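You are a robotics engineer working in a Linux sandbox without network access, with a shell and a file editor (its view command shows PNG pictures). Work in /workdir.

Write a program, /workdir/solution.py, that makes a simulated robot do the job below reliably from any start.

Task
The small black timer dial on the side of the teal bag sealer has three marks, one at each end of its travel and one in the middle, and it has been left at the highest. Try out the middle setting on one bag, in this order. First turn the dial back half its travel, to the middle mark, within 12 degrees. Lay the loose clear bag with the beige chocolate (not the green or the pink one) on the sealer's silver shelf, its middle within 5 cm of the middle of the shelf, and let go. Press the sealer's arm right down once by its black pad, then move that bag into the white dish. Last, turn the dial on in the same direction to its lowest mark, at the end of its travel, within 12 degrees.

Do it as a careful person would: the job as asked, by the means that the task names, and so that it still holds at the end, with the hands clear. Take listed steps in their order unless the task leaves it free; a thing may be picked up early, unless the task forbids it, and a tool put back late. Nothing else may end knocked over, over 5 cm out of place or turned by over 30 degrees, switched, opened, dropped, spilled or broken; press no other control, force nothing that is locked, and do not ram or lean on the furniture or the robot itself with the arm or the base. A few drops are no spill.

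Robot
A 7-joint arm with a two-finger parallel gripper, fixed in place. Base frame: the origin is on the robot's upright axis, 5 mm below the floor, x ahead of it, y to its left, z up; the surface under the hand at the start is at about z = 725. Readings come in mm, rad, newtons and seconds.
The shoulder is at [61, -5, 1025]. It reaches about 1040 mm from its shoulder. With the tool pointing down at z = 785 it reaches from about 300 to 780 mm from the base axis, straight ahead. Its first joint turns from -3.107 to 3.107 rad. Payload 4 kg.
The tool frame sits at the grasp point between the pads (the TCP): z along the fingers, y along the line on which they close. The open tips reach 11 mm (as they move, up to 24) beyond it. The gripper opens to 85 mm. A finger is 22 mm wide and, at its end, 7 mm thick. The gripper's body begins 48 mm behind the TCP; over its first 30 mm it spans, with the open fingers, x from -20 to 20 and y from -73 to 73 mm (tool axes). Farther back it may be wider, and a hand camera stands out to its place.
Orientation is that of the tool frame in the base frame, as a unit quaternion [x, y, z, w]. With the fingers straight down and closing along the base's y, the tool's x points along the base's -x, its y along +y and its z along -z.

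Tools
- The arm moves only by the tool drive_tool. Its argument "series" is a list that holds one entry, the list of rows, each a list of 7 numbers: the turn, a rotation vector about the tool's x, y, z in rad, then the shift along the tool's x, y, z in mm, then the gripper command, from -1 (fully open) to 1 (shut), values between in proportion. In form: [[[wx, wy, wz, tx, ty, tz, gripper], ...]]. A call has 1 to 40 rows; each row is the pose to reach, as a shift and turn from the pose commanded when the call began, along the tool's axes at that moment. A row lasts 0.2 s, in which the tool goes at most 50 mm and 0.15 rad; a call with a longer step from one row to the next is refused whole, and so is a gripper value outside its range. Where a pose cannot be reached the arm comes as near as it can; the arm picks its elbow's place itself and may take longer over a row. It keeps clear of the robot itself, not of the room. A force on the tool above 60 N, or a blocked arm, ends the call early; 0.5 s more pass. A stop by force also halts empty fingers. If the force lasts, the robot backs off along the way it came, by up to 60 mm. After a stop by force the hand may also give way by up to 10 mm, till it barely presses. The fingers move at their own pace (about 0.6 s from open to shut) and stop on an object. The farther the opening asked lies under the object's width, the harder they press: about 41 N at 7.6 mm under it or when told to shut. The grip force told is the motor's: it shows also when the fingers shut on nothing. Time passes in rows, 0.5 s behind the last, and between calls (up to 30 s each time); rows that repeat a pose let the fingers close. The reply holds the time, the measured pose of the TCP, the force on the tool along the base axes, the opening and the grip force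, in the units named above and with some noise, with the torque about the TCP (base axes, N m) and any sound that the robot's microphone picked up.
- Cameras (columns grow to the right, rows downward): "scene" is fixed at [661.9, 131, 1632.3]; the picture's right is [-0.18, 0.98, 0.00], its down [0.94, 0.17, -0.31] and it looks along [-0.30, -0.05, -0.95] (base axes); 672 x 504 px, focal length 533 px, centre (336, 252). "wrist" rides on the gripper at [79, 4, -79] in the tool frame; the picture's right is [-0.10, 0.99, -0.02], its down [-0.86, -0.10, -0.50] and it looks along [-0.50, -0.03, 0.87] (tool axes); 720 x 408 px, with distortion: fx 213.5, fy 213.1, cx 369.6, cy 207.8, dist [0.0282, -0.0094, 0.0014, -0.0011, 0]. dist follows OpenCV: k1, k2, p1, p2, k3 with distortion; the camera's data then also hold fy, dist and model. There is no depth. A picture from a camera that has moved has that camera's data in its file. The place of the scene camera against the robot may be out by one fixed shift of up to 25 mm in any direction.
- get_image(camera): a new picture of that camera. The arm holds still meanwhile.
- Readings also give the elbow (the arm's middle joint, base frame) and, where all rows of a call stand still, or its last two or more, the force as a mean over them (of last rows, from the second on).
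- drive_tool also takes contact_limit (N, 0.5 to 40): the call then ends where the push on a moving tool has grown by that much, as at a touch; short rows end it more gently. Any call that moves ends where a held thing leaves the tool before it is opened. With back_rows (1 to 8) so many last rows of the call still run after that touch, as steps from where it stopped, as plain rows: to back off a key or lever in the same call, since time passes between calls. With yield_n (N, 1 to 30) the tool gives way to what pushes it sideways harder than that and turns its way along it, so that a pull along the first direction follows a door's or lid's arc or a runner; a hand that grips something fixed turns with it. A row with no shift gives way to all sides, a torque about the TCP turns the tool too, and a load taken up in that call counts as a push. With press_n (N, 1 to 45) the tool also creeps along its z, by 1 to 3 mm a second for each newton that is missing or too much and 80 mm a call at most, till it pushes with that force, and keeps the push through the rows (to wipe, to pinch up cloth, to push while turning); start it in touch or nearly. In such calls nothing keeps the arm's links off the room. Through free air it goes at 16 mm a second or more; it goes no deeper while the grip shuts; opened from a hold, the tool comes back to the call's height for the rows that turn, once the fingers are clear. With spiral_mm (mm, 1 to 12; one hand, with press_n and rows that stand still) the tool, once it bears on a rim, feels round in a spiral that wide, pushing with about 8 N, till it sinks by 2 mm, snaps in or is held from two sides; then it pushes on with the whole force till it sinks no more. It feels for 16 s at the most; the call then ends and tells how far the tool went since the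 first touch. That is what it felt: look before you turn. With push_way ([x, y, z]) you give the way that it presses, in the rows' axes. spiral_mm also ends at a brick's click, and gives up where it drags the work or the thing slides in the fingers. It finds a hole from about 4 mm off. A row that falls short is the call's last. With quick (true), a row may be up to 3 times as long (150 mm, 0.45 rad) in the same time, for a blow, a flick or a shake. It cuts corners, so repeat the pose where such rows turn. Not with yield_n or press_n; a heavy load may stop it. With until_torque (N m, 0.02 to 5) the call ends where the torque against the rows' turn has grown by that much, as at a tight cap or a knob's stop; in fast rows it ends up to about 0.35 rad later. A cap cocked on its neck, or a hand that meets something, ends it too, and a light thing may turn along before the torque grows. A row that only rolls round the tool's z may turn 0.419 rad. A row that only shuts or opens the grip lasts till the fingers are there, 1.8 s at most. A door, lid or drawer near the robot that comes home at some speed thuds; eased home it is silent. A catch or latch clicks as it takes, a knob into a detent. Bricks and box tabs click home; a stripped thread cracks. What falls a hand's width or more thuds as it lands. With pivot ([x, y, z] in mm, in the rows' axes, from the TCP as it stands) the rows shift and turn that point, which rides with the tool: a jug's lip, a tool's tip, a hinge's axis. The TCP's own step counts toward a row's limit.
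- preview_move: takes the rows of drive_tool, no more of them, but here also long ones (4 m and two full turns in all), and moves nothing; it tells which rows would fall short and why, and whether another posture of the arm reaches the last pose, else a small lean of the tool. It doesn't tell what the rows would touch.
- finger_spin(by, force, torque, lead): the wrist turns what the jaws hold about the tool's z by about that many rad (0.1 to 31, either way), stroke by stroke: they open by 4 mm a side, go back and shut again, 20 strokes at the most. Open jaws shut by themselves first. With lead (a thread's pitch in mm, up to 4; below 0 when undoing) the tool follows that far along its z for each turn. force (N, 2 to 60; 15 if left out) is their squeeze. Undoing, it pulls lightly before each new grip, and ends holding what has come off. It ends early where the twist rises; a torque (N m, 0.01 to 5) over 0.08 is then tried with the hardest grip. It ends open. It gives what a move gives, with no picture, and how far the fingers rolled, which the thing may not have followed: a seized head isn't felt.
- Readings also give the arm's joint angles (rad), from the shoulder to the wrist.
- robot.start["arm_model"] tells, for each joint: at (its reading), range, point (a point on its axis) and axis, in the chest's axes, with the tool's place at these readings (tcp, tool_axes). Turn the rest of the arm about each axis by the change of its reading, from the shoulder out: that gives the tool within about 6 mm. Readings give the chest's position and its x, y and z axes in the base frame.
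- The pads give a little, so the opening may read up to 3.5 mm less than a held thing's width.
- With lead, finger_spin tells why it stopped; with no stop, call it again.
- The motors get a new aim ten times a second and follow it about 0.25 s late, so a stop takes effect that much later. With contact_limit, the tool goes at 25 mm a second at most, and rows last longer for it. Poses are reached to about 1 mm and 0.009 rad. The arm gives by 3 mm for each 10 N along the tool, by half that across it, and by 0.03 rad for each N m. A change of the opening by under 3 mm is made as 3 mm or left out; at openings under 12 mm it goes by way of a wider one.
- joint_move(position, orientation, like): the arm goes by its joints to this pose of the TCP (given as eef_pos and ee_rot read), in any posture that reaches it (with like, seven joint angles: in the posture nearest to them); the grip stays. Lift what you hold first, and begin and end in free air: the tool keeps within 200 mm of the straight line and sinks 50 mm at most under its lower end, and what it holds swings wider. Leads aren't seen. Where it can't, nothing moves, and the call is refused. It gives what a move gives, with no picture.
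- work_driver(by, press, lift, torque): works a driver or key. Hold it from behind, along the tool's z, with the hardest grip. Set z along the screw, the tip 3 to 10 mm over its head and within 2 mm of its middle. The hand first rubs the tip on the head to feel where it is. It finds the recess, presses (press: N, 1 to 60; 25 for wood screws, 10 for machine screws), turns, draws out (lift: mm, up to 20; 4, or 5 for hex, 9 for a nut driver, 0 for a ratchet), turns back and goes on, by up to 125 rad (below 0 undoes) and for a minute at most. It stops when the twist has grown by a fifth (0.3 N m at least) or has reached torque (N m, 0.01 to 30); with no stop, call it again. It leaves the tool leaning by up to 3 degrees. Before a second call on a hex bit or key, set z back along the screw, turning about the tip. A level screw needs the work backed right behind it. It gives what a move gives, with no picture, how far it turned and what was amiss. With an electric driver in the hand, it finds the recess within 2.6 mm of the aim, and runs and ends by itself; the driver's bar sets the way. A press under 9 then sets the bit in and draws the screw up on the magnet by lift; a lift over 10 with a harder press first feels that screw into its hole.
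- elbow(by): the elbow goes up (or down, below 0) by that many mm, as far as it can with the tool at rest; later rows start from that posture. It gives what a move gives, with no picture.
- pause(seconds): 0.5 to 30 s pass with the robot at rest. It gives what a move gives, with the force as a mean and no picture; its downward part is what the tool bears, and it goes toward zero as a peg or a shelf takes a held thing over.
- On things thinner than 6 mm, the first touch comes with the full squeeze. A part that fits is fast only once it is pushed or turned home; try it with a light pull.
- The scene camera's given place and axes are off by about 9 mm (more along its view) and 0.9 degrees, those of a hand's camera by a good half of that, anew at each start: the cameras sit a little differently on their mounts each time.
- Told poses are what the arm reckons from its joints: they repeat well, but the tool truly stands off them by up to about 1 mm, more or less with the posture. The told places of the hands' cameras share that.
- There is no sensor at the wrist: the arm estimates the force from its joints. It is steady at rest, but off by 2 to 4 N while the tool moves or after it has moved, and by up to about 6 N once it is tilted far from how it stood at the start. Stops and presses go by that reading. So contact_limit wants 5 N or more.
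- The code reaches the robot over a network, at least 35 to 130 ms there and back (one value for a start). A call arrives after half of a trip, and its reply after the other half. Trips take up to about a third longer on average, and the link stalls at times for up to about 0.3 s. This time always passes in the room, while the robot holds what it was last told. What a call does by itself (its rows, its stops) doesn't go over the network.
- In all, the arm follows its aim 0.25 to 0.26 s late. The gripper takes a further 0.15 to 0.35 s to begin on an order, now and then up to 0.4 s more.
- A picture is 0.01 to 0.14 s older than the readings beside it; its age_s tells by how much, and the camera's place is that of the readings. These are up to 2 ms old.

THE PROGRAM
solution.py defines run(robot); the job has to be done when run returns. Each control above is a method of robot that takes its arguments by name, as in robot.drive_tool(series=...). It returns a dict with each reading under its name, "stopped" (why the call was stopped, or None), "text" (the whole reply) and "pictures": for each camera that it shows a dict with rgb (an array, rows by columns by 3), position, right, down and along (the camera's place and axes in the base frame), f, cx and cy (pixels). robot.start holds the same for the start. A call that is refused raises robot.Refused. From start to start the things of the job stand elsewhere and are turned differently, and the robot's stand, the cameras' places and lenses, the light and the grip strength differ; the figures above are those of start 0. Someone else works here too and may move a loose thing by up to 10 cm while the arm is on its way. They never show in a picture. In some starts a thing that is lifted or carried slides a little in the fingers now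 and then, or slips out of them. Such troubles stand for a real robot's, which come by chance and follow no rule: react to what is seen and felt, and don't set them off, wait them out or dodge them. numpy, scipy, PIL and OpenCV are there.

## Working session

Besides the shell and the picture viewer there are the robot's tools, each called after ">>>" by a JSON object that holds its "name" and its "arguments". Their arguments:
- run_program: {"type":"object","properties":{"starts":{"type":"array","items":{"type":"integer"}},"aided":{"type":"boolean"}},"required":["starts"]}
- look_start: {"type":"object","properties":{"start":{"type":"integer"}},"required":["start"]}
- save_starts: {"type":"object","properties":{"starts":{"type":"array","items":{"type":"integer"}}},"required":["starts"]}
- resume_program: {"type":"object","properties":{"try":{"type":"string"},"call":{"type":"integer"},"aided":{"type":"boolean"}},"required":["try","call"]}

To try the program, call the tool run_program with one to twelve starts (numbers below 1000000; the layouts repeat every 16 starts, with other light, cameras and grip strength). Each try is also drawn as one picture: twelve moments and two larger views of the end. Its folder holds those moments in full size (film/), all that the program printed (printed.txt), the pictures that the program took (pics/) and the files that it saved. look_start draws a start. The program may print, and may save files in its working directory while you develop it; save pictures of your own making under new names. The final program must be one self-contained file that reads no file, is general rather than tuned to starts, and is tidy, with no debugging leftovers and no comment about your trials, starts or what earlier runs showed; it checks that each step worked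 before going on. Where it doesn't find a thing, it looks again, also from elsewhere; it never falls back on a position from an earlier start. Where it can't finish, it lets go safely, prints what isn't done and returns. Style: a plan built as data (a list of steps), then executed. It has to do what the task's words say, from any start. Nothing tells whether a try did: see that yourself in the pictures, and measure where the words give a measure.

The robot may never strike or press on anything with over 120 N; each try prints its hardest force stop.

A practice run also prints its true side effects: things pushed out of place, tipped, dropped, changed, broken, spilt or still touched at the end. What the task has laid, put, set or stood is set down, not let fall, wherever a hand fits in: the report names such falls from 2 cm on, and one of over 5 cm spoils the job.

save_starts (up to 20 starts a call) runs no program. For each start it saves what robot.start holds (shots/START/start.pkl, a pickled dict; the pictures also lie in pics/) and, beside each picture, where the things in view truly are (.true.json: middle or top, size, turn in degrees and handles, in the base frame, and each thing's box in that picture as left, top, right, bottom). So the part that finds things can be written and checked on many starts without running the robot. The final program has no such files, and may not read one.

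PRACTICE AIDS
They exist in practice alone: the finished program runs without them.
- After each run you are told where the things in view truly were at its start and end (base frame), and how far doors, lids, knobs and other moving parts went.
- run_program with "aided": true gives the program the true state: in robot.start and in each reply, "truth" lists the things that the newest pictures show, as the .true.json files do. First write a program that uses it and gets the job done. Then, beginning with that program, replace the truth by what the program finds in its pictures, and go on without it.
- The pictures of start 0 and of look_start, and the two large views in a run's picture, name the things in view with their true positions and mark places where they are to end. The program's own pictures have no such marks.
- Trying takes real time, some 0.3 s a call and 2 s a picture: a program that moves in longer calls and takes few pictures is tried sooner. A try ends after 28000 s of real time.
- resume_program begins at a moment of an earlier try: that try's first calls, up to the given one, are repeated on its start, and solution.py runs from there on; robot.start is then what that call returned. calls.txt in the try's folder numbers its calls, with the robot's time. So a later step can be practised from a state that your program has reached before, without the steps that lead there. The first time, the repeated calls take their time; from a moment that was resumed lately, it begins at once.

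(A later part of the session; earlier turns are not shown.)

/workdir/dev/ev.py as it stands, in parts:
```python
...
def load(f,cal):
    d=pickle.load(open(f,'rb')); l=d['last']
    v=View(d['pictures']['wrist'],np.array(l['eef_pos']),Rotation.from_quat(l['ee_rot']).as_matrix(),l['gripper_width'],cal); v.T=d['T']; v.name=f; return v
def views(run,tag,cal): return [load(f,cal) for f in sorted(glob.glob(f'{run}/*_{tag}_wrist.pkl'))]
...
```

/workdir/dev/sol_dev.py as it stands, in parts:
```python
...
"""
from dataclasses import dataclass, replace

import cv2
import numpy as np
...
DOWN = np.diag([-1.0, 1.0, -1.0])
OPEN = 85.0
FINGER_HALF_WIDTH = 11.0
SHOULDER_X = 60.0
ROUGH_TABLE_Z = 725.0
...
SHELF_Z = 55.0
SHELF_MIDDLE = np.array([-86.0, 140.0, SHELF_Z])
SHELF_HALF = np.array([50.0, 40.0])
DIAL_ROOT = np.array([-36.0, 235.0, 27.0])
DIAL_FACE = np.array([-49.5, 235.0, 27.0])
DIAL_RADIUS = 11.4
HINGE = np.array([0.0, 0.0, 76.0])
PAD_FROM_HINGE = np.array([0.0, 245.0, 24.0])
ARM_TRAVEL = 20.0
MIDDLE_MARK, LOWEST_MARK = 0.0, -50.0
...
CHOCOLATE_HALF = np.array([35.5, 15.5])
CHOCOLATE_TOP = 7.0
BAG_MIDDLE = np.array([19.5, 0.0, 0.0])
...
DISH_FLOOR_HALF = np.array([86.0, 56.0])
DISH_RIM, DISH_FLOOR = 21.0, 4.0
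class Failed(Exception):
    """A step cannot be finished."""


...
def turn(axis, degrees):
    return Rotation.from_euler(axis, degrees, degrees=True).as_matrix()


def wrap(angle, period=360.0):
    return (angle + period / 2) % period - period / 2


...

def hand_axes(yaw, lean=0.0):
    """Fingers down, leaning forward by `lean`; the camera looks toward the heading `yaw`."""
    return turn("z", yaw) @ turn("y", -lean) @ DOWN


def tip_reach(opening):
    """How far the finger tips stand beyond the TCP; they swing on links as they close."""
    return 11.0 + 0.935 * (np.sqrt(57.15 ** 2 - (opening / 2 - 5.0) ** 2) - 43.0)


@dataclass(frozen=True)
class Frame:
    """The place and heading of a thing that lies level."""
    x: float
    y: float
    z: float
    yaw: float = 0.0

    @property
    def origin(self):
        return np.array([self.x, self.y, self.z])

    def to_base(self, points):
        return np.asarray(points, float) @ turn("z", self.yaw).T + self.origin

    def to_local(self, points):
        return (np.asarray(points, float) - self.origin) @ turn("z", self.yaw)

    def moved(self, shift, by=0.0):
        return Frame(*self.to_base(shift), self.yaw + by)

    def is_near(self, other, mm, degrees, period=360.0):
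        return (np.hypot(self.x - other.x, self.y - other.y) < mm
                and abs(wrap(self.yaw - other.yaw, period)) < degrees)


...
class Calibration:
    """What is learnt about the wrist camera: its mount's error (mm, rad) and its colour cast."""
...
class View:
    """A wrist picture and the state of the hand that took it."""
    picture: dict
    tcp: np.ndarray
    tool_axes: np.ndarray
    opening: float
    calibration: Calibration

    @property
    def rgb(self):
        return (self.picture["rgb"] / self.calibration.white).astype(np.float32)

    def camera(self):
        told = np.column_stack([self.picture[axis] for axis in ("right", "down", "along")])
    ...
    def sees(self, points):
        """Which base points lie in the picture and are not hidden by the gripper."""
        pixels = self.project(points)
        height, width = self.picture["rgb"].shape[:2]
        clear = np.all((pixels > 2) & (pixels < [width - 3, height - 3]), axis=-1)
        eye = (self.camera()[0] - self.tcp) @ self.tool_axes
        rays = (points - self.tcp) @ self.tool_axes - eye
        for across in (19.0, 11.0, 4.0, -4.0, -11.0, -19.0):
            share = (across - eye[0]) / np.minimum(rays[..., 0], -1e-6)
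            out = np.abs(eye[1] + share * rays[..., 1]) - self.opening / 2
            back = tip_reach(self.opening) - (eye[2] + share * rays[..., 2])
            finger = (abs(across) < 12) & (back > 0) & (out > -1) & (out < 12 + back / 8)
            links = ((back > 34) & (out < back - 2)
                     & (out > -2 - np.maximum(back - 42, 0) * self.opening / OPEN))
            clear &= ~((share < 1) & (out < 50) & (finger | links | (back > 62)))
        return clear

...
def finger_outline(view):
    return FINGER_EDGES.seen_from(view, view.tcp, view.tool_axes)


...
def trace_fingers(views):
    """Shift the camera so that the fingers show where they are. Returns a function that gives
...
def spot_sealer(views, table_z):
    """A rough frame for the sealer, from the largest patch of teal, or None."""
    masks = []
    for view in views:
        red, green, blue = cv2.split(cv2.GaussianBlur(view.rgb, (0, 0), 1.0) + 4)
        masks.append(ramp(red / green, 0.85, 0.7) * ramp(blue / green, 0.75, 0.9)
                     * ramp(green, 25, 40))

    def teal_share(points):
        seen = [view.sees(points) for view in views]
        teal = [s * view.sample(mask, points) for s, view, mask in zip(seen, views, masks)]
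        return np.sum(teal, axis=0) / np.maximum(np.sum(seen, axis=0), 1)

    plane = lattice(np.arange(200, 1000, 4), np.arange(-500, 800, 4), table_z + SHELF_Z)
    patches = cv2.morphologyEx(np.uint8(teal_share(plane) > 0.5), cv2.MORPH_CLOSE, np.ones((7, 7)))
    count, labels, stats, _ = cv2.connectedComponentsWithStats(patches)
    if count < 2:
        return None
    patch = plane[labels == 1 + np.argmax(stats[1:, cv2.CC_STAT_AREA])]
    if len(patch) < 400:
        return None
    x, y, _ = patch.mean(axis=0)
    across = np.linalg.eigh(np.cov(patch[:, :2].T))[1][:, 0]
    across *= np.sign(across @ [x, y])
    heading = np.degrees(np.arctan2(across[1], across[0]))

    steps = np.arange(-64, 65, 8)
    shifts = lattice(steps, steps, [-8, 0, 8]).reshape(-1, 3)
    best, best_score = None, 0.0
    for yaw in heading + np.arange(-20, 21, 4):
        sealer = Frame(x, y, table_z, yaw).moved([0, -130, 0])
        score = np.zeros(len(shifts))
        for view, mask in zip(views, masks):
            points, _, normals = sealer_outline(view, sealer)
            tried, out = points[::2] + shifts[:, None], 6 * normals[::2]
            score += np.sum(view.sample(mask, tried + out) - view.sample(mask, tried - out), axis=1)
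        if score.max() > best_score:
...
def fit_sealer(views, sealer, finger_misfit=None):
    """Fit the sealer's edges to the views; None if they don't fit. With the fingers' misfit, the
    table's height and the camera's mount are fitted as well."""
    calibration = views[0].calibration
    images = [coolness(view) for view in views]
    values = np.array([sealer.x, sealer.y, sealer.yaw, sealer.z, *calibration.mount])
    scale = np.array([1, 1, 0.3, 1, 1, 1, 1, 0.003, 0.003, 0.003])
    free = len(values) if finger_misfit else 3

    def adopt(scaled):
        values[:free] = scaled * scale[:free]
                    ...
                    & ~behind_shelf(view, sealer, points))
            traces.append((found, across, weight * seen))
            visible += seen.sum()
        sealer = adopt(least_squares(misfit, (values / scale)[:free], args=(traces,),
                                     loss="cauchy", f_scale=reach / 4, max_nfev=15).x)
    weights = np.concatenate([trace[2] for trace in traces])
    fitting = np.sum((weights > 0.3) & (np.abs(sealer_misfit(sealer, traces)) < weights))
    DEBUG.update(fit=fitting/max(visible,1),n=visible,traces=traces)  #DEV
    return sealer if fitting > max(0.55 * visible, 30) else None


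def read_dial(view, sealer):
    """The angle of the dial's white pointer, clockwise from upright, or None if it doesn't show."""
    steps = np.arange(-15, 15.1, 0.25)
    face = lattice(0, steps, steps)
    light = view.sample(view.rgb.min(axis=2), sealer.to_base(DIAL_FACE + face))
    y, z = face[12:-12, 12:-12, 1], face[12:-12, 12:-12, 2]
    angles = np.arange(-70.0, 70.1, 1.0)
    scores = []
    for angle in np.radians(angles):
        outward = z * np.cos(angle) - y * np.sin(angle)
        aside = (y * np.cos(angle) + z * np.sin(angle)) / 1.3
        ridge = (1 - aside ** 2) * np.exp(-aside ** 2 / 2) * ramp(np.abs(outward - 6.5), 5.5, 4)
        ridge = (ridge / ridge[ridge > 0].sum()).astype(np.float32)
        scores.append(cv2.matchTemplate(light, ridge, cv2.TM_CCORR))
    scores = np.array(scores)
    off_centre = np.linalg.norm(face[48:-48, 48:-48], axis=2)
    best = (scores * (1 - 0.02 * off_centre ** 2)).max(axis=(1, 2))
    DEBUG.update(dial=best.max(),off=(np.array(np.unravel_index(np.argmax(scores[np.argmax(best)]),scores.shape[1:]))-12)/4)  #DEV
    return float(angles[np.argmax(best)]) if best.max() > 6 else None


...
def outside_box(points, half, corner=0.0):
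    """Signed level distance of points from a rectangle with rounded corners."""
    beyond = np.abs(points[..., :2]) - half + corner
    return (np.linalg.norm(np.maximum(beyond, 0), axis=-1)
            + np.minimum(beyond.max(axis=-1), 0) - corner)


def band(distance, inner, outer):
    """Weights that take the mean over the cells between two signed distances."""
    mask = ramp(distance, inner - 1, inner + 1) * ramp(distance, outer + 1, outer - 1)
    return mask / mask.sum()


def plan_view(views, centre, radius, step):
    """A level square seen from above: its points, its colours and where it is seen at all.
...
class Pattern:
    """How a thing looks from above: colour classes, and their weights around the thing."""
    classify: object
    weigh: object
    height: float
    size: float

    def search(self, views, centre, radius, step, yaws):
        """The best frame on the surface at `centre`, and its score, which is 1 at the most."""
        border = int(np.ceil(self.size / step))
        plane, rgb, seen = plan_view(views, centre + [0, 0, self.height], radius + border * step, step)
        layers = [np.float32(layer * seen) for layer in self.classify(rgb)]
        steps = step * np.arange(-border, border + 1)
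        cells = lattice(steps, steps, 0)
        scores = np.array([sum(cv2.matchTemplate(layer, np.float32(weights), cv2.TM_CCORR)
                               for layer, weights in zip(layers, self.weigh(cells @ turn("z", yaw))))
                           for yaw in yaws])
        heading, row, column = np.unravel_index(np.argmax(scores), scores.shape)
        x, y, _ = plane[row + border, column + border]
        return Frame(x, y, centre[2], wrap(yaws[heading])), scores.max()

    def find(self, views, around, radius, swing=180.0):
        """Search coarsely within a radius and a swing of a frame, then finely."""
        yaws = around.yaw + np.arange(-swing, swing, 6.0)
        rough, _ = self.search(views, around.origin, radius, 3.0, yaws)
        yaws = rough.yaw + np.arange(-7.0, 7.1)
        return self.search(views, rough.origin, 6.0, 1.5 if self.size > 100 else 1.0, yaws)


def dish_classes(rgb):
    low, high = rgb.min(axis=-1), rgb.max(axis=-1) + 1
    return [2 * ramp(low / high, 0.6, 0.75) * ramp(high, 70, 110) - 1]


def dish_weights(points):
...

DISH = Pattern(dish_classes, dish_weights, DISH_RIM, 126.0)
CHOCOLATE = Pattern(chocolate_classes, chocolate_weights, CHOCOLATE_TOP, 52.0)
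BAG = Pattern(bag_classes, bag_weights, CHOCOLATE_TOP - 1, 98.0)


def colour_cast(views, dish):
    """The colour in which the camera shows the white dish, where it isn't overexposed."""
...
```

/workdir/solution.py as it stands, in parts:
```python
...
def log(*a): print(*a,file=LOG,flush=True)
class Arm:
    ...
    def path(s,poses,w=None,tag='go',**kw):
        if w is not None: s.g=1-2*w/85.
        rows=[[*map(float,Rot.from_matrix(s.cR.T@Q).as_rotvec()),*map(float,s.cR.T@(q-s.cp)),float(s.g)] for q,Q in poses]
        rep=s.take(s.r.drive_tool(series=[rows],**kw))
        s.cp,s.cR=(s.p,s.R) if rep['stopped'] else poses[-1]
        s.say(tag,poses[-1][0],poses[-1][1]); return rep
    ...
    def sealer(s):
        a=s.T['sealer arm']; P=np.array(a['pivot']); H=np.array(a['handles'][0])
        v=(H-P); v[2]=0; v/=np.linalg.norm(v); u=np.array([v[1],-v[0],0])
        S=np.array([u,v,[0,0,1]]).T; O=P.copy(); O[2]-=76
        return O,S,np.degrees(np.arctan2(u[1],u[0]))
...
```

```bash
cd /workdir && python3 - <<'EOF'
import re
def sub(f,a,b):
    s=open(f).read(); assert a in s,(f,a); open(f,'w').write(s.replace(a,b))
h='src/10_head.py'
sub(h,'''def hand_axes(yaw, lean=0.0):
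    """Fingers down, leaning forward by `lean`; the camera looks toward the heading `yaw`."""
    return turn("z", yaw) @ turn("y", -lean) @ DOWN


''','''def twist_between(axes, other):
    """The rotation vector (rad) that turns one set of axes into the other, along the first."""
    return Rotation.from_matrix(axes.T @ other).as_rotvec()


''')
sub(h,'''@dataclass(frozen=True)
class Frame:''','''@dataclass(frozen=True)
class Pose:
    """The tool's place and axes in the base frame."""
    tcp: np.ndarray
    axes: np.ndarray

    @property
    def yaw(self):
        """The heading toward which the hand's camera looks."""
        return np.degrees(np.arctan2(-self.axes[0, 1], self.axes[1, 1]))

    @property
    def bearing(self):
        return np.degrees(np.arctan2(self.tcp[1], self.tcp[0] - SHOULDER_X))

    def raised(self, by):
        return Pose(self.tcp + [0, 0, by], self.axes)

    def drawn_back(self, by):
        return Pose(self.tcp - by * self.axes[:, 2], self.axes)


@dataclass(frozen=True)
class Frame:''')
sub(h,'''    def is_near(self''','''    def pose(self, point, lean=0.0):
        """The tool at a point of this frame, fingers down and leaning toward the frame's x."""
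        return Pose(self.to_base(point), turn("z", self.yaw) @ turn("y", -lean) @ DOWN)

    def facing(self, yaw):
        """This frame or its half turn, whichever is nearer to a heading."""
        return replace(self, yaw=yaw + wrap(self.yaw - yaw, 180.0))

    def is_near(self''')
sub(h,'''    def is_near(self, other, mm, degrees, period=360.0):
        return (np.hypot(self.x - other.x, self.y - other.y) < mm
                and abs(wrap(self.yaw - other.yaw, period)) < degrees)
''','''    def is_near(self, other, mm, degrees):
        return (np.linalg.norm(self.origin - other.origin) < mm
                and abs(wrap(self.yaw - other.yaw)) < degrees)
''')
sub(h,'''    """A step cannot be finished."""
''','''    """A step did not go as planned."""


class NotSeen(Failed):
    """A thing does not show where it was looked for."""

    def __init__(self, thing):
        super().__init__(f"{thing} does not show where it was looked for")
''')
v='src/20_view.py'
sub(v,'''    tcp: np.ndarray
    tool_axes: np.ndarray
''','''    tool: Pose
''')
sub(v,'self.tcp','self.tool.tcp'); sub(v,'self.tool_axes','self.tool.axes')
s='src/30_sealer.py'
sub(s,'view.tcp, view.tool_axes','view.tool.tcp, view.tool.axes')
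sub(s,'largest patch of teal, or None.','largest patch of teal.')
sub(s,'''    if count < 2:
        return None
    patch = plane[labels == 1 + np.argmax(stats[1:, cv2.CC_STAT_AREA])]
    if len(patch) < 400:
        return None
''','''    areas = stats[1:, cv2.CC_STAT_AREA]
    if areas.max(initial=0) < 400:
        raise NotSeen("the sealer")
    patch = plane[labels == 1 + np.argmax(areas)]
''')
sub(s,'count, labels, stats, _ =','_, labels, stats, _ =')
sub(s,'best, best_score = None, 0.0','best, best_score = None, -np.inf')
sub(s,'''"""Fit the sealer's edges to the views; None if they don't fit. With the fingers' misfit, the
    table's height and the camera's mount are fitted as well."""''','''"""Fit the sealer's edges to the views. With the fingers' misfit, the table's height and the
    camera's mount are fitted as well."""''')
sub(s,'''    return sealer if fitting > max(0.55 * visible, 30) else None
''','''    note('fit %.2f n %d'%(fitting/max(visible,1),visible),sealer)  #DEV
    if fitting < max(0.45 * visible, 25):
        raise NotSeen("the sealer")
    return sealer
''')
sub(s,''', or None if it doesn't show."""''','''."""''')
sub(s,'''    return float(angles[np.argmax(best)]) if best.max() > 6 else None
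''','''    note('dial %.0f score %.0f'%(angles[np.argmax(best)],best.max()))  #DEV
    if best.max() < 15:
        raise NotSeen("the dial's pointer")
    return angles[np.argmax(best)]
''')
d='src/40_dish.py'
sub(d,'''    classify: object
    weigh: object
    height: float
    size: float
''','''    name: str
    classify: Callable
    weigh: Callable
    height: float
    size: float
    least_score: float
''')
sub(d,'''    def find(self, views, around, radius, swing=180.0):''','''    def match(self, views, around, radius, swing):''')
sub(d,'''1.5 if self.size > 100 else 1.0, yaws)
''','''1.5 if self.size > 100 else 1.0, yaws)

    def find(self, views, around, radius, swing):
        frame, score = self.match(views, around, radius, swing)
        if score < self.least_score:
            raise NotSeen(self.name)
        return frame
''')
sub(d,'''DISH = Pattern(dish_classes, dish_weights, DISH_RIM, 126.0)
CHOCOLATE = Pattern(chocolate_classes, chocolate_weights, CHOCOLATE_TOP, 52.0)
BAG = Pattern(bag_classes, bag_weights, CHOCOLATE_TOP - 1, 98.0)
''','''DISH = Pattern("the dish", dish_classes, dish_weights, DISH_RIM, 126.0, 0.42)
CHOCOLATE = Pattern("the chocolate", chocolate_classes, chocolate_weights, CHOCOLATE_TOP, 52.0, 0.4)
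BAG = Pattern("the bag", bag_classes, bag_weights, CHOCOLATE_TOP - 1, 98.0, 0.55)


def right_way_round(views, bag):
    """The bag's frame or its end-for-end twin: the one with a shadow line round the chocolate."""
    plane, rgb, seen = plan_view(views, bag.to_base(BAG_MIDDLE + [0, 0, BAG.height]), 70.0, 1.0)
    lightness = np.log(rgb[..., 2] + 4)

    def outline(frame):
        out = outside_box(frame.to_local(plane), CHOCOLATE_HALF)
        shade = np.maximum(np.median(lightness[out < 0]) - lightness, -0.03) * seen
        note('outline %.2f'%np.sum(shade * (band(out, 0, 4) - band(out, -4, 0))))  #DEV
        return np.sum(shade * (band(out, 0, 4) - band(out, -4, 0)))

    return max(bag, bag.moved(2 * BAG_MIDDLE, 180.0), key=outline)
''')
sub(h,'from dataclasses import dataclass, replace\n','from dataclasses import dataclass, replace\nfrom typing import Callable\n')
EOF
cat > src/50_arm.py <<'EOF'
# ---------------------------------------------------------------- the arm

class Arm:
    """Moves the tool through poses in the base frame. A stop that isn't expected raises Failed."""

    def __init__(self, robot):
        self.robot = robot
        self.model = robot.start["arm_model"]
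        self.readings = robot.start
        self.aim = self.pose
        self.opening = OPEN
        self.calibration = Calibration(np.zeros(6), np.ones(3))

    @property
    def pose(self):
        return Pose(np.array(self.readings["eef_pos"], float),
                    Rotation.from_quat(self.readings["ee_rot"]).as_matrix())

    @property
    def width(self):
        return self.readings["gripper_width"]

    @property
    def gripping(self):
        return self.width > self.opening + 2 and self.readings["finger_force"] > 5

    def look(self):
        picture = self.robot.get_image(camera="wrist")["pictures"]["wrist"]
        return View(picture, self.pose, self.width, self.calibration)

    def wait(self, seconds):
        self.readings = self.robot.pause(seconds=seconds)

    def drive(self, poses, **limits):
        """Pass through poses, one for each row. Returns why the tool stopped early, or None."""
        for first in range(0, len(poses), 20):
            part = poses[first:first + 20]
            rows = [[*twist_between(self.aim.axes, pose.axes),
                     *(pose.tcp - self.aim.tcp) @ self.aim.axes,
                     1 - 2 * self.opening / OPEN] for pose in part]
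            self.readings = self.robot.drive_tool(series=[np.array(rows).tolist()], **limits)
            if self.readings["stopped"]:
                self.aim = self.pose
                return self.readings["stopped"]
            self.aim = part[-1]
        return None

    def follow(self, poses, **limits):
        stop = self.drive(poses, **limits)
        if stop:
            raise Failed(stop)

    def line_to(self, pose, step):
        shift, twist = pose.tcp - self.aim.tcp, twist_between(self.aim.axes, pose.axes)
        count = int(max(np.linalg.norm(shift) / step, np.linalg.norm(twist) / 0.13)) + 1
        return [Pose(self.aim.tcp + share * shift,
                     self.aim.axes @ Rotation.from_rotvec(share * twist).as_matrix())
                for share in np.arange(1, count + 1) / count]

    def go(self, pose, step=40.0, **limits):
        """Go straight to a pose in free air."""
        self.follow(self.line_to(pose, step), **limits)
        if np.linalg.norm(self.pose.tcp - pose.tcp) > 8:
            self.aim = self.pose
            raise Failed("the arm fell short of its pose")

    def grip(self, opening):
        self.opening = opening
        self.drive([self.aim])

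    def feel_down(self, pose):
        """Lower the tool until it touches, which it should do at about this pose."""
        for _ in range(2):
            touched = self.drive(self.line_to(pose.raised(-8), 2.0), contact_limit=6)
            if not touched:
                raise Failed("the hand found nothing to rest on")
            note('touch %.1f'%(self.pose.tcp[2] - pose.tcp[2]))  #DEV
            if self.pose.tcp[2] < pose.tcp[2] + 4.5:
                return
        raise Failed("the hand met something on its way down")

    def pose_at(self, joints):
        tcp, axes = np.array(self.model["tcp"]), np.array(self.model["tool_axes"]).T
        links = zip(joints - np.array(self.model["at"]), self.model["axis"], self.model["point"])
        for change, axis, point in reversed(list(links)):
            swing = Rotation.from_rotvec(change * np.array(axis)).as_matrix()
            tcp, axes = point + swing @ (tcp - point), swing @ axes
        return Pose(tcp + self.readings["chest position"], axes)

    def posture_for(self, pose):
        """Joint angles that reach a pose with the elbow as upright as the wrist's range allows."""
        def misfit(joints):
            reached = self.pose_at(joints)
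            return [*(reached.tcp - pose.tcp) / 300, *twist_between(pose.axes, reached.axes),
                    0.02 * joints[2]]

        low, high = np.transpose(self.model["range"]) + [[0.08], [-0.08]]
        roll = wrap(pose.yaw - pose.bearing + 174) + 6
        guess = [np.radians(pose.bearing), 0.6, 0, 1.6, 0, 1.0, np.radians(roll)]
        return least_squares(misfit, np.clip(guess, low, high), bounds=(low, high)).x

    def move_joints(self, pose, joints):
        self.readings = self.robot.joint_move(
            position=pose.tcp.tolist(), like=joints.tolist(),
            orientation=Rotation.from_matrix(pose.axes).as_quat().tolist())
        self.aim = self.pose
        if self.readings["stopped"]:
            raise Failed(self.readings["stopped"])

    def travel(self, pose):
        """Go to a pose by the joints. A shoulder that leans backward is first set upright."""
        base, shoulder, *_, roll = self.readings["joint angles"]
        if shoulder < -0.1:
            upright = np.array([base, 0, base - np.radians(self.pose.bearing), 1.45, 0, 1.69, roll])
            self.move_joints(self.pose_at(upright), upright)
        self.move_joints(pose, self.posture_for(pose))


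EOF
cat > src/60_job.py <<'EOF'
# ---------------------------------------------------------------- the job

OVERVIEWS = [((400, 150, 335), -5), ((350, 340, 315), 20), ((480, 300, 295), -25)]
SWEEPS = [0, 15, -15, 35, -35]
SEARCH_CENTRE, SEARCH_RADIUS = np.array([430.0, 260.0, 0.0]), 330.0
BAG_ON_SHELF = np.array([-75.0, 140.0, SHELF_Z])
BEFORE_SHELF = np.array([-190.0, 140.0, 105.0])
BAG_OPENING, BAG_GRIP = 60.0, 34.0
BAG_HOLD_HEIGHT = 22.0
DIAL_OPENING, DIAL_GRIP = 32.0, 15.0
DIAL_ROLLS = (-3.0, -30.0)
GENTLY = {"contact_limit": 10}


class Job:
    """What is known of the things on the table, and the steps that work with them."""

    def __init__(self, robot):
        self.arm = Arm(robot)
        self.table_z = None
        self.sealer = self.dish = self.bag = None
        self.pressed = False

    @property
    def carrying(self):
        return self.arm.opening == BAG_GRIP and self.arm.gripping

    # Looking

    def look_round(self):
        """Find the sealer, the dish and the bag, looking from other places till all of them show."""
        heading = self.arm.pose.yaw
        for sweep in SWEEPS:
            try:
                return self.survey(Frame(0, 0, self.table_z or ROUGH_TABLE_Z, sweep), heading)
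            except NotSeen:
                if sweep == SWEEPS[-1]:
                    raise

    def survey(self, sector, heading):
        views = []
        for point, yaw in OVERVIEWS:
            self.arm.travel(sector.moved(point, yaw).pose([0, 0, 0], lean=-12))
            views.append(self.arm.look())
        area = sector.moved(SEARCH_CENTRE)
        if self.table_z is None:
            self.calibrate(views, area)
            area = replace(area, z=self.table_z)
        else:
            self.sealer = fit_sealer(views, spot_sealer(views, self.table_z))
        self.dish = DISH.find(views, area, SEARCH_RADIUS, 90)
        if not self.carrying:
            self.bag = self.find_bag(views, area, heading)

    def calibrate(self, views, area):
        """Learn the camera's colours from the dish, and its mount and the table's height from the
        fingers and the sealer."""
        self.arm.calibration.mount[:] = 0
        fingers = trace_fingers(views)
        self.arm.calibration.white = colour_cast(views, DISH.find(views, area, SEARCH_RADIUS, 90))
        self.sealer = fit_sealer(views, spot_sealer(views, area.z), fingers)
        for pose in (self.sealer_lookout(), self.dial_pose(DIAL_ROLLS[0]).drawn_back(130)):
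            self.arm.go(pose)
            views = views + [self.arm.look()]
        self.sealer = fit_sealer(views, self.sealer, trace_fingers(views))
        self.table_z = self.sealer.z

    def find_bag(self, views, area, heading):
        """The bag on the shelf, in the dish or on the table. Its film only shows on the table;
        elsewhere it lies about as the hand headed when it left it."""
        floor = self.dish.moved([0, 0, DISH_FLOOR])
        for support, half in (self.sealer.moved(SHELF_MIDDLE), SHELF_HALF), (floor, DISH_FLOOR_HALF):
            bag, score = CHOCOLATE.match(views, support, half.max(), 90)
            if score > 0.6 and outside_box(support.to_local(bag.origin), half) < 0:
                return bag.facing(heading)
        return right_way_round(views, BAG.find(views, area, SEARCH_RADIUS, 180))

    def see_bag(self, around, radius):
        pattern = BAG if around.z < self.table_z + 1 else CHOCOLATE
        return pattern.find([self.arm.look()], around, radius, 18)

    def see_sealer(self, *views):
        """Make sure of the sealer, and follow it if it has shifted."""
        seen = fit_sealer(views, self.sealer)
        if not seen.moved(DIAL_FACE).is_near(self.sealer.moved(DIAL_FACE), 4, 2):
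            self.sealer = seen

    def sealer_lookout(self):
        return self.sealer.pose([-150, 140, 190], lean=15)

    # The dial

    def dial_pose(self, roll):
        """The finger tips' front corners on the dial, rolled about its axis. The hand leans so
        that it clears the sealer's pad."""
        axes = turn("y", -28) @ DOWN
        tcp = [-3, 0, -3.5] + FINGER_HALF_WIDTH * axes[:, 0] - tip_reach(2 * DIAL_RADIUS) * axes[:, 2]
        rolled = turn("z", self.sealer.yaw) @ turn("x", roll)
        return Pose(self.sealer.to_base(DIAL_ROOT) + rolled @ tcp, rolled @ axes)

    def turn_dial(self, mark):
        """Turn the dial to a mark, reading it after each stroke. The shelf keeps strokes short."""
        self.arm.travel(self.sealer_lookout())
        self.see_sealer(self.arm.look())
        self.arm.go(self.dial_pose(DIAL_ROLLS[0]).drawn_back(130))
        self.arm.grip(DIAL_OPENING)
        for _ in range(6):
            self.arm.go(self.dial_pose(DIAL_ROLLS[0]).drawn_back(40), 25)
            view = self.arm.look()
            self.see_sealer(view)
            remaining = max(mark, LOWEST_MARK + 2) - read_dial(view, self.sealer)
            if abs(remaining) <= 4:
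                return self.arm.go(self.dial_pose(DIAL_ROLLS[0]).drawn_back(150))
            self.stroke_dial(remaining / np.ceil(abs(remaining) / np.ptp(DIAL_ROLLS)))
        raise Failed("the dial does not follow the fingers")

    def stroke_dial(self, by):
        start = DIAL_ROLLS[0] - max(by, 0)
        self.arm.go(self.dial_pose(start).drawn_back(30))
        self.arm.go(self.dial_pose(start), 5, contact_limit=8)
        self.arm.grip(DIAL_GRIP)
        if abs(self.arm.width - 2 * DIAL_RADIUS) > 4:
            raise Failed("the fingers missed the dial")
        self.arm.follow([self.dial_pose(start + by * share) for share in np.linspace(0.1, 1, 10)])
        self.arm.grip(DIAL_OPENING)
        self.arm.go(self.arm.aim.drawn_back(40), 10)

    # The bag

    def pick_up(self):
        """Take the bag by the chocolate's sides, from above it. A hard grip would tip it on edge."""
        self.bag = self.see_bag(self.bag, 18)
        self.arm.grip(BAG_OPENING)
        touch = self.bag.pose([0, 0, tip_reach(BAG_OPENING)])
        self.arm.go(touch.raised(40), 25)
        self.arm.go(touch.raised(12), 5, **GENTLY)
        if not self.see_bag(self.bag, 9).is_near(self.bag, 10, 8):
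            raise Failed("the bag has moved")
        self.arm.feel_down(touch)
        self.arm.go(self.arm.aim.raised(2))
        self.arm.grip(BAG_GRIP)
        self.arm.go(self.arm.aim.raised(12), 6)
        if not self.carrying:
            raise Failed("the fingers missed the bag")

    def set_down(self, place, view):
        """Lay the bag at a place, allowing for how the view shows it in the fingers."""
        hand = Frame(*view.tool.raised(-BAG_HOLD_HEIGHT).tcp, view.tool.yaw)
        held = CHOCOLATE.find([view], hand, 30, 18)
        release = place.moved(held.to_local(hand.origin)).pose([0, 0, BAG_HOLD_HEIGHT])
        self.arm.go(release.raised(10), 5, **GENTLY)
        self.arm.feel_down(release)
        self.arm.grip(BAG_OPENING)
        self.arm.go(release.raised(20), 10)
        self.arm.go(place.pose([0, 0, 75]))
        self.arm.grip(OPEN)
        self.bag = self.see_bag(place, 18)

    def fetch_bag(self):
        """Pick up the bag, unless it is in the hand already, and lift it clear."""
        if self.carrying:
            return
        if self.bag.z > self.table_z + DISH_RIM:
            self.arm.travel(self.sealer_lookout())
            self.arm.go(self.bag.pose([0, 0, 75]))
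            self.pick_up()
            self.arm.go(self.sealer.pose(BEFORE_SHELF), 20)
        else:
            self.arm.travel(self.bag.pose([20, 0, 140]))
            self.pick_up()
            self.arm.go(self.bag.pose([0, 0, BEFORE_SHELF[2]]), 20)

    def lay_on_shelf(self):
        """Lay the bag on the shelf with its open end over the heating strip."""
        if not self.carrying and self.bag_on_shelf():
            return
        self.fetch_bag()
        self.arm.travel(self.sealer.pose(BEFORE_SHELF))
        self.arm.go(self.sealer.pose(BAG_ON_SHELF + [0, 0, 50]), 5, **GENTLY)
        view = self.arm.look()
        self.see_sealer(view)
        self.set_down(self.sealer.moved(BAG_ON_SHELF), view)
        if not self.bag_on_shelf():
            raise Failed("the bag lies askew on the shelf")

    def bag_on_shelf(self):
        return self.bag.is_near(self.sealer.moved(BAG_ON_SHELF), 15, 15)

    def put_in_dish(self):
        """Lay the bag along the middle of the dish, the way round that suits the wrist."""
        if not self.carrying and self.bag_in_dish():
            return
        self.fetch_bag()
        for _ in range(4):
            place = self.dish.moved([0, 0, DISH_FLOOR]).facing(self.sealer.yaw - 60).moved(-BAG_MIDDLE)
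            self.arm.travel(place.pose([0, 0, 100]))
            if self.dish_stayed(self.arm.look()):
                self.arm.go(place.pose([0, 0, 55]), 5, **GENTLY)
                view = self.arm.look()
                if self.dish_stayed(view):
                    break
                self.arm.go(place.pose([0, 0, 100]), 20)
        else:
            raise Failed("the dish does not stay put")
        self.set_down(place, view)
        self.dish_stayed(self.arm.look())
        self.arm.go(place.pose([0, 0, 160]))
        if not self.bag_in_dish():
            raise Failed("the bag is not in the dish")

    def dish_stayed(self, view):
        """Find the dish again, and tell whether it is where it was."""
        before, self.dish = self.dish, DISH.find([view], self.dish, 120, 90)
        return self.dish.is_near(before, 12, 10)

    def bag_in_dish(self):
        x, y, z = self.dish.to_local(self.bag.origin)
        return abs(z - DISH_FLOOR) < 1 and outside_box(np.array([x, y]), DISH_FLOOR_HALF) < -10

    # The sealer's arm

    def pad_pose(self, angle, above=0.0):
        """The shut finger tips on the pad, with the sealer's arm lifted by an angle."""
        pad = HINGE + turn("x", angle) @ (PAD_FROM_HINGE + [8, 0, above]) + [0, 0, 3.8]
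        return self.sealer.pose(pad, lean=20).drawn_back(tip_reach(0.0))

    def press_arm(self):
        """Press the pad along its arc till it gives no more, hold it there, and ease it up."""
        if self.pressed:
            return
        self.lay_on_shelf()
        self.arm.go(self.sealer_lookout())
        view = self.arm.look()
        self.see_sealer(view)
        self.bag = CHOCOLATE.find([view], self.bag, 9, 9)
        clear = self.sealer.pose([-130, 200, 270], lean=20)
        self.arm.go(clear)
        self.arm.grip(0.0)
        self.arm.go(self.pad_pose(ARM_TRAVEL, 45))
        self.arm.go(self.pad_pose(ARM_TRAVEL, 8), 15)
        arc = [self.pad_pose(angle) for angle in np.linspace(ARM_TRAVEL, 0, 16)]
        self.arm.follow(arc)
        self.pressed = self.press_home()
        if self.pressed:
            self.arm.wait(4.0)
        self.arm.follow(self.arm.line_to(arc[-1], 8) + arc[::-1])
        self.arm.go(self.pad_pose(ARM_TRAVEL, 45), 15)
        self.arm.go(clear)
        self.arm.grip(OPEN)
        if not self.pressed:
            raise Failed("the sealer's arm did not go right down")

    def press_home(self):
        """Aim deeper step by step, as the robot's arm gives. Tells whether the pad came to rest
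        at the bottom of its travel."""
        for depth in range(4, 61, 4):
            height = self.arm.pose.tcp[2]
            self.arm.follow([self.pad_pose(0, -depth)])
            push = self.arm.readings["force"][2]
            if height - self.arm.pose.tcp[2] < 1 or push > 48:
                note('pressed %.1f'%(self.arm.pose.tcp[2] - self.pad_pose(0).tcp[2]))  #DEV
                return abs(self.arm.pose.tcp[2] - self.pad_pose(0).tcp[2]) < 8
            if self.arm.pose.tcp[2] < self.pad_pose(0, -12).tcp[2]:
                break
        return False

    # Checking and recovering

    def check_dish(self):
        """Look over the table once more, and end with the hand well above it."""
        self.look_round()
        self.put_in_dish()

    def back_off(self):
        """Let go of anything but the bag, and draw the hand away from where it is."""
        self.arm.wait(0.5)
        if self.arm.opening and not self.carrying:
            self.arm.grip(min(self.arm.width + 10, OPEN))
        low = (self.table_z or ROUGH_TABLE_Z) + 260 - self.arm.pose.tcp[2]
        if low > 0:
            self.arm.drive(self.arm.line_to(self.arm.aim.drawn_back(min(low, 60)), 10))
            away = self.arm.aim.raised(max(low - 60, 0))
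            self.arm.go(Pose(away.tcp - [40, 0, 0], away.axes), 25)
        if not self.carrying:
            self.arm.grip(OPEN)

    def recover(self):
        self.back_off()
        self.look_round()

    def give_up(self):
        """Put the bag back where it was taken from, if it is in the hand, and clear the hand."""
        self.back_off()
        if self.carrying:
            self.arm.travel(self.bag.pose([0, 0, 200]))
            self.arm.drive(self.arm.line_to(self.bag.pose([0, 0, 15]), 4), contact_limit=6)
            self.arm.grip(BAG_OPENING)
            self.back_off()


@dataclass(frozen=True)
class Step:
    words: str
    action: Callable
    arguments: tuple = ()
    tries: int = 3


PLAN = [
    Step("find the sealer, the dish and the bag", Job.look_round, tries=2),
    Step("turn the dial back to the middle mark", Job.turn_dial, (MIDDLE_MARK,)),
    Step("lay the bag on the shelf", Job.lay_on_shelf, tries=8),
    Step("press the sealer's arm down once", Job.press_arm),
    Step("move the bag into the dish", Job.put_in_dish, tries=8),
    Step("turn the dial on to the lowest mark", Job.turn_dial, (LOWEST_MARK,)),
    Step("check that the bag is still in the dish", Job.check_dish),
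]


def carry_out(step, job, troubles):
    """Try a step, backing off and looking round after each mishap. Tells whether it was done."""
    for attempt in range(step.tries):
        try:
            if attempt:
                job.recover()
            step.action(job, *step.arguments)
            return True
        except troubles as trouble:
            print(f"While trying to {step.words}: {trouble}")
    return False


def run(robot):
    job, troubles = Job(robot), (Failed, robot.Refused)
    for index, step in enumerate(PLAN):
        if not carry_out(step, job, troubles):
            print("Not done:", "; ".join(left.words for left in PLAN[index:]))
            carry_out(Step("let go safely", Job.give_up, tries=1), job, troubles)
            return
    print("All steps are done.")
EOF
cat > dev/hooks.py <<'EOF'

import pickle as _pk, time as _tm, traceback as _tb
_LOG=open('log.txt','w'); _T={}; _N=[0]; _EV=[]
np.set_printoptions(suppress=True,precision=1,linewidth=200)
def _fmt(x): return '(%.1f %.1f %.1f %.1f)'%(x.x,x.y,x.z,x.yaw) if isinstance(x,Frame) else x
def note(*a): print('  ',*map(_fmt,a),file=_LOG,flush=True)
def _who(): return '/'.join(f.name for f in _tb.extract_stack() if hasattr(Job,f.name) and f.name!='__init__')
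class _Spy:
    def __init__(s,r): s.r=r; s.start=r.start; s.Refused=r.Refused; s.last=r.start; s.fmax=0
    def __getattr__(s,n):
        def call(**kw):
            rep=getattr(s.r,n)(**kw)
            for t in rep.get('truth') or []: _T[t['name']]=t
            b=_T.get('filled almond bag'); tr=f"bag {b['centre']} {b['yaw']+90} {b['tilt']}" if b else ''
            tr+=''.join(f" {k[7:]} {_T[k]['now']}" for k in ('sealer timer dial','sealer arm') if k in _T)
            if n=='get_image':
                f=f"{_N[0]:02d}_{_who().split('/')[-1]}_wrist.pkl"; _N[0]+=1
                _pk.dump(dict(pictures=rep['pictures'],T=dict(_T),last={k:v for k,v in s.last.items() if k not in('pictures','truth')},cal=(_JOB[0].arm.calibration.mount,_JOB[0].arm.calibration.white)),open(f,'wb')); print('PIC',f,tr,file=_LOG,flush=True)
            else:
                s.last=r=rep; s.fmax=max(s.fmax,np.linalg.norm(r['force']))
                snd=[l for l in r['text'].split('\n') if 'sound' in l or 'heard' in l]
                print(_who().split('/')[-1],n[:5],'t',r['time'],r['eef_pos'],'F',r['force'],'w',r['gripper_width'],r['finger_force'],'q',np.round(r['joint angles'],1),(r['stopped'] or '')[:50],*snd,tr,file=_LOG,flush=True)
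            return rep
        return call
_match=Pattern.match
def _m(self,views,around,radius,swing):
    f,s=_match(self,views,around,radius,swing); note(self.name,'%.2f'%s,f,'off',around.to_local(f.origin)[:2],round(wrap(f.yaw-around.yaw))); return f,s
Pattern.match=_m
_JOB=[]; _init=Job.__init__
def _i(self,r): _init(self,r); _JOB.append(self)
Job.__init__=_i
_run=run
def run(robot):
    s=_Spy(robot); _run(s); print('t',s.last['time'],'cpu %.0f'%_tm.process_time(),'Fmax %.0f'%s.fmax)
EOF
cat > dev/mk.sh <<'EOF'
#!/bin/bash
# dev build keeps #DEV lines; final build drops them
cd /workdir
cat src/*.py > dev/sol_dev.py; printf 'DEBUG={}\ndef note(*a): pass\n' >> dev/sol_dev.py
cat dev/sol_dev.py dev/hooks.py > dev/sol_hooked.py
cat src/*.py | grep -v '#DEV' > dev/sol_final.py
EOF
sed -i "s/v=View(d\['pictures'\]\['wrist'\],np.array(l\['eef_pos'\]),Rotation.from_quat(l\['ee_rot'\]).as_matrix(),/v=View(d['pictures']['wrist'],Pose(np.array(l['eef_pos']),Rotation.from_quat(l['ee_rot']).as_matrix()),/" dev/ev.py
dev/mk.sh; cp dev/sol_hooked.py solution.py; cd /tmp && python3 -c "
import sys; sys.path.insert(0,'/workdir'); import solution"
```

```text
(no output)
```

>>> {"name": "run_program", "arguments": {"starts": [5,4], "aided": true}}

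```text
start 5: the program ran to its end; ended at 265 s after 165 calls; force stops 0; side effects: open bag was dropped, not set down; filled almond bag was let fall 5 cm into its place; picture: runs/009_start5/film.png
truly, at the start (base frame, mm): sealer timer dial middle [662.0, 280.0, 753.0], turned to 50.0 degrees (shut -50.0, open 50.0); filled almond bag middle [353.0, 381.0, 730.0], turned 82.0 degrees; sealer shelf top [665.0, 185.0, 781.0], turned -86.0 degrees; sealer arm middle [711.0, 187.0, 854.0], turned to -20.0 degrees (shut -20.0, open 0.0); white dish top [374.0, 187.0, 730.0], turned -173.0 degrees
truly, at the end (base frame, mm): sealer timer dial middle [662.0, 280.0, 753.0], turned to 0.2 degrees (shut -50.0, open 50.0); filled almond bag middle [539.0, 187.0, 761.0], turned -103.0 degrees; sealer shelf top [665.0, 185.0, 781.0], turned -86.0 degrees; sealer arm middle [711.0, 187.0, 854.0], turned to -20.0 degrees (shut -20.0, open 0.0); white dish top [374.0, 187.0, 730.0], turned -173.0 degrees; white serving dish middle [374.0, 187.0, 737.0], turned -173.0 degrees; cash box lid middle [471.0, -71.0, 812.0], turned to -0.0 degrees (shut 0.0, open 110.0); bag sealer middle [666.0, 175.0, 772.0], turned -86.0 degrees; cash box key middle [409.0, -84.0, 812.0], turned to 0.0 degrees (shut 90.0, open 0.0); print key middle [567.0, 447.0, 768.0], slid to -0.0 (shut 0.0, open 3.0); clear key middle [600.0, 436.0, 768.0], slid to -0.0 (shut 0.0, open 3.0); cash box middle [474.0, -71.0, 761.0], turned -81.0 degrees; cake key middle [632.0, 438.0, 768.0], slid to -0.0 (shut 0.0, open 3.0); pouch key middle [598.0, 471.0, 768.0], slid to -0.0 (shut 0.0, open 3.0); stick key middle [630.0, 473.0, 768.0], slid to -0.0 (shut 0.0, open 3.0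); tin key middle [595.0, 506.0, 768.0], slid to -0.0 (shut 0.0, open 3.0)
truly, parts that move: sealer timer dial turns from -50 (shut) to 50 (open) degrees: 50 at the start, 0.2 to 50 on the way, 0.2 at the end; sealer arm turns from -20 (shut) to 0 (open) degrees: -20 at the start, -20 to -20 on the way, -20 at the end; cash box lid turns from 0 (shut) to 110 (open) degrees: -0 at the start, -0 to -0 on the way, -0 at the end; cash box key turns from 90 (shut) to 0 (open) degrees: 0 at the start, 0 to 0 on the way, 0 at the end; print key slides from 0 (shut) to 3 (open) mm: -0 at the start, -0 to -0 on the way, -0 at the end; clear key slides from 0 (shut) to 3 (open) mm: -0 at the start, -0 to -0 on the way, -0 at the end; pouch key slides from 0 (shut) to 3 (open) mm: -0 at the start, -0 to -0 on the way, -0 at the end; tin key slides from 0 (shut) to 3 (open) mm: -0 at the start, -0 to -0 on the way, -0 at the end
While trying to lay the bag on the shelf: the bag does not show where it was looked for
While trying to lay the bag on the shelf: the sealer does not show where it was looked for
While trying to lay the bag on the shelf: the held thing left the tool; the commanded pose is now the measured one
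While trying to lay the bag on the shelf: the bag does not show where it was looked for
While trying to lay the bag on the shelf: the bag does not show where it was looked for
While trying to lay the bag on the shelf: the bag does not show where it was looked for
While trying to lay the bag on the shelf: the bag does not show where it was looked for
While trying to lay the bag on the shelf: the bag does not show where it was looked for
Not done: lay the bag on the shelf; press the sealer's arm down once; move the bag into the dish; turn the dial on to the lowest mark; check that the bag is still in the dish
t 265.4 cpu 13 Fmax 5

start 4: the program ran to its end; ended at 223 s after 131 calls; force stops 0; side effects: none; picture: runs/009_start4/film.png
truly, at the start (base frame, mm): sealer timer dial middle [681.0, 173.0, 738.0], turned to 50.0 degrees (shut -50.0, open 50.0); filled almond bag middle [330.0, 310.0, 716.0], turned -30.0 degrees; sealer shelf top [666.0, 79.0, 766.0], turned -97.0 degrees; sealer arm middle [712.0, 73.0, 840.0], turned to -20.0 degrees (shut -20.0, open 0.0); white dish top [463.0, 95.0, 715.0], turned -88.0 degrees; cash box lid middle [398.0, -128.0, 798.0], turned to -0.0 degrees (shut 0.0, open 110.0); cash box key middle [334.0, -133.0, 797.0], turned to 0.0 degrees (shut 90.0, open 0.0); cash box middle [400.0, -128.0, 746.0], turned -88.0 degrees; pen middle [571.0, -195.0, 716.0], turned -87.0 degrees
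truly, at the end (base frame, mm): sealer timer dial middle [681.0, 173.0, 738.0], turned to -49.5 degrees (shut -50.0, open 50.0); filled almond bag middle [465.0, 97.0, 720.0], turned -88.0 degrees; sealer shelf top [666.0, 79.0, 766.0], turned -97.0 degrees; sealer arm middle [712.0, 73.0, 840.0], turned to -20.0 degrees (shut -20.0, open 0.0); white dish top [463.0, 95.0, 715.0], turned -88.0 degrees; filled matcha bag middle [436.0, 427.0, 716.0], turned -72.0 degrees; print key middle [618.0, 354.0, 754.0], slid to -0.0 (shut 0.0, open 3.0); pouch key middle [652.0, 372.0, 754.0], slid to -0.0 (shut 0.0, open 3.0); tin key middle [656.0, 407.0, 754.0], slid to -0.0 (shut 0.0, open 3.0); clear key middle [648.0, 338.0, 754.0], slid to -0.0 (shut 0.0, open 3.0); stick key middle [684.0, 369.0, 754.0], slid to -0.0 (shut 0.0, open 3.0); bar key middle [688.0, 403.0, 754.0], slid to -0.0 (shut 0.0, open 3.0); cake key middle [680.0, 334.0, 754.0], slid to -0.0 (shut 0.0, open 3.0); till middle [711.0, 406.0, 755.0], turned -97.0 degrees; white serving dish middle [463.0, 95.0, 722.0], turned -88.0 degrees
truly, parts that move: sealer timer dial turns from -50 (shut) to 50 (open) degrees: 50 at the start, -49.6 to 50 on the way, -49.5 at the end; sealer arm turns from -20 (shut) to 0 (open) degrees: -20 at the start, -20 to -0.5 on the way, -20 at the end; cash box lid turns from 0 (shut) to 110 (open) degrees: -0 at the start, -0 to -0 on the way, -0 at the end; cash box key turns from 90 (shut) to 0 (open) degrees: 0 at the start, 0 to 0 on the way, 0 at the end; print key slides from 0 (shut) to 3 (open) mm: -0 at the start, -0 to -0 on the way, -0 at the end; clear key slides from 0 (shut) to 3 (open) mm: -0 at the start, -0 to -0 on the way, -0 at the end; pouch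 key slides from 0 (shut) to 3 (open) mm: -0 at the start, -0 to -0 on the way, -0 at the end; tin key slides from 0 (shut) to 3 (open) mm: -0 at the start, -0 to -0 on the way, -0 at the end
All steps are done.
t 223.3 cpu 6 Fmax 24
```

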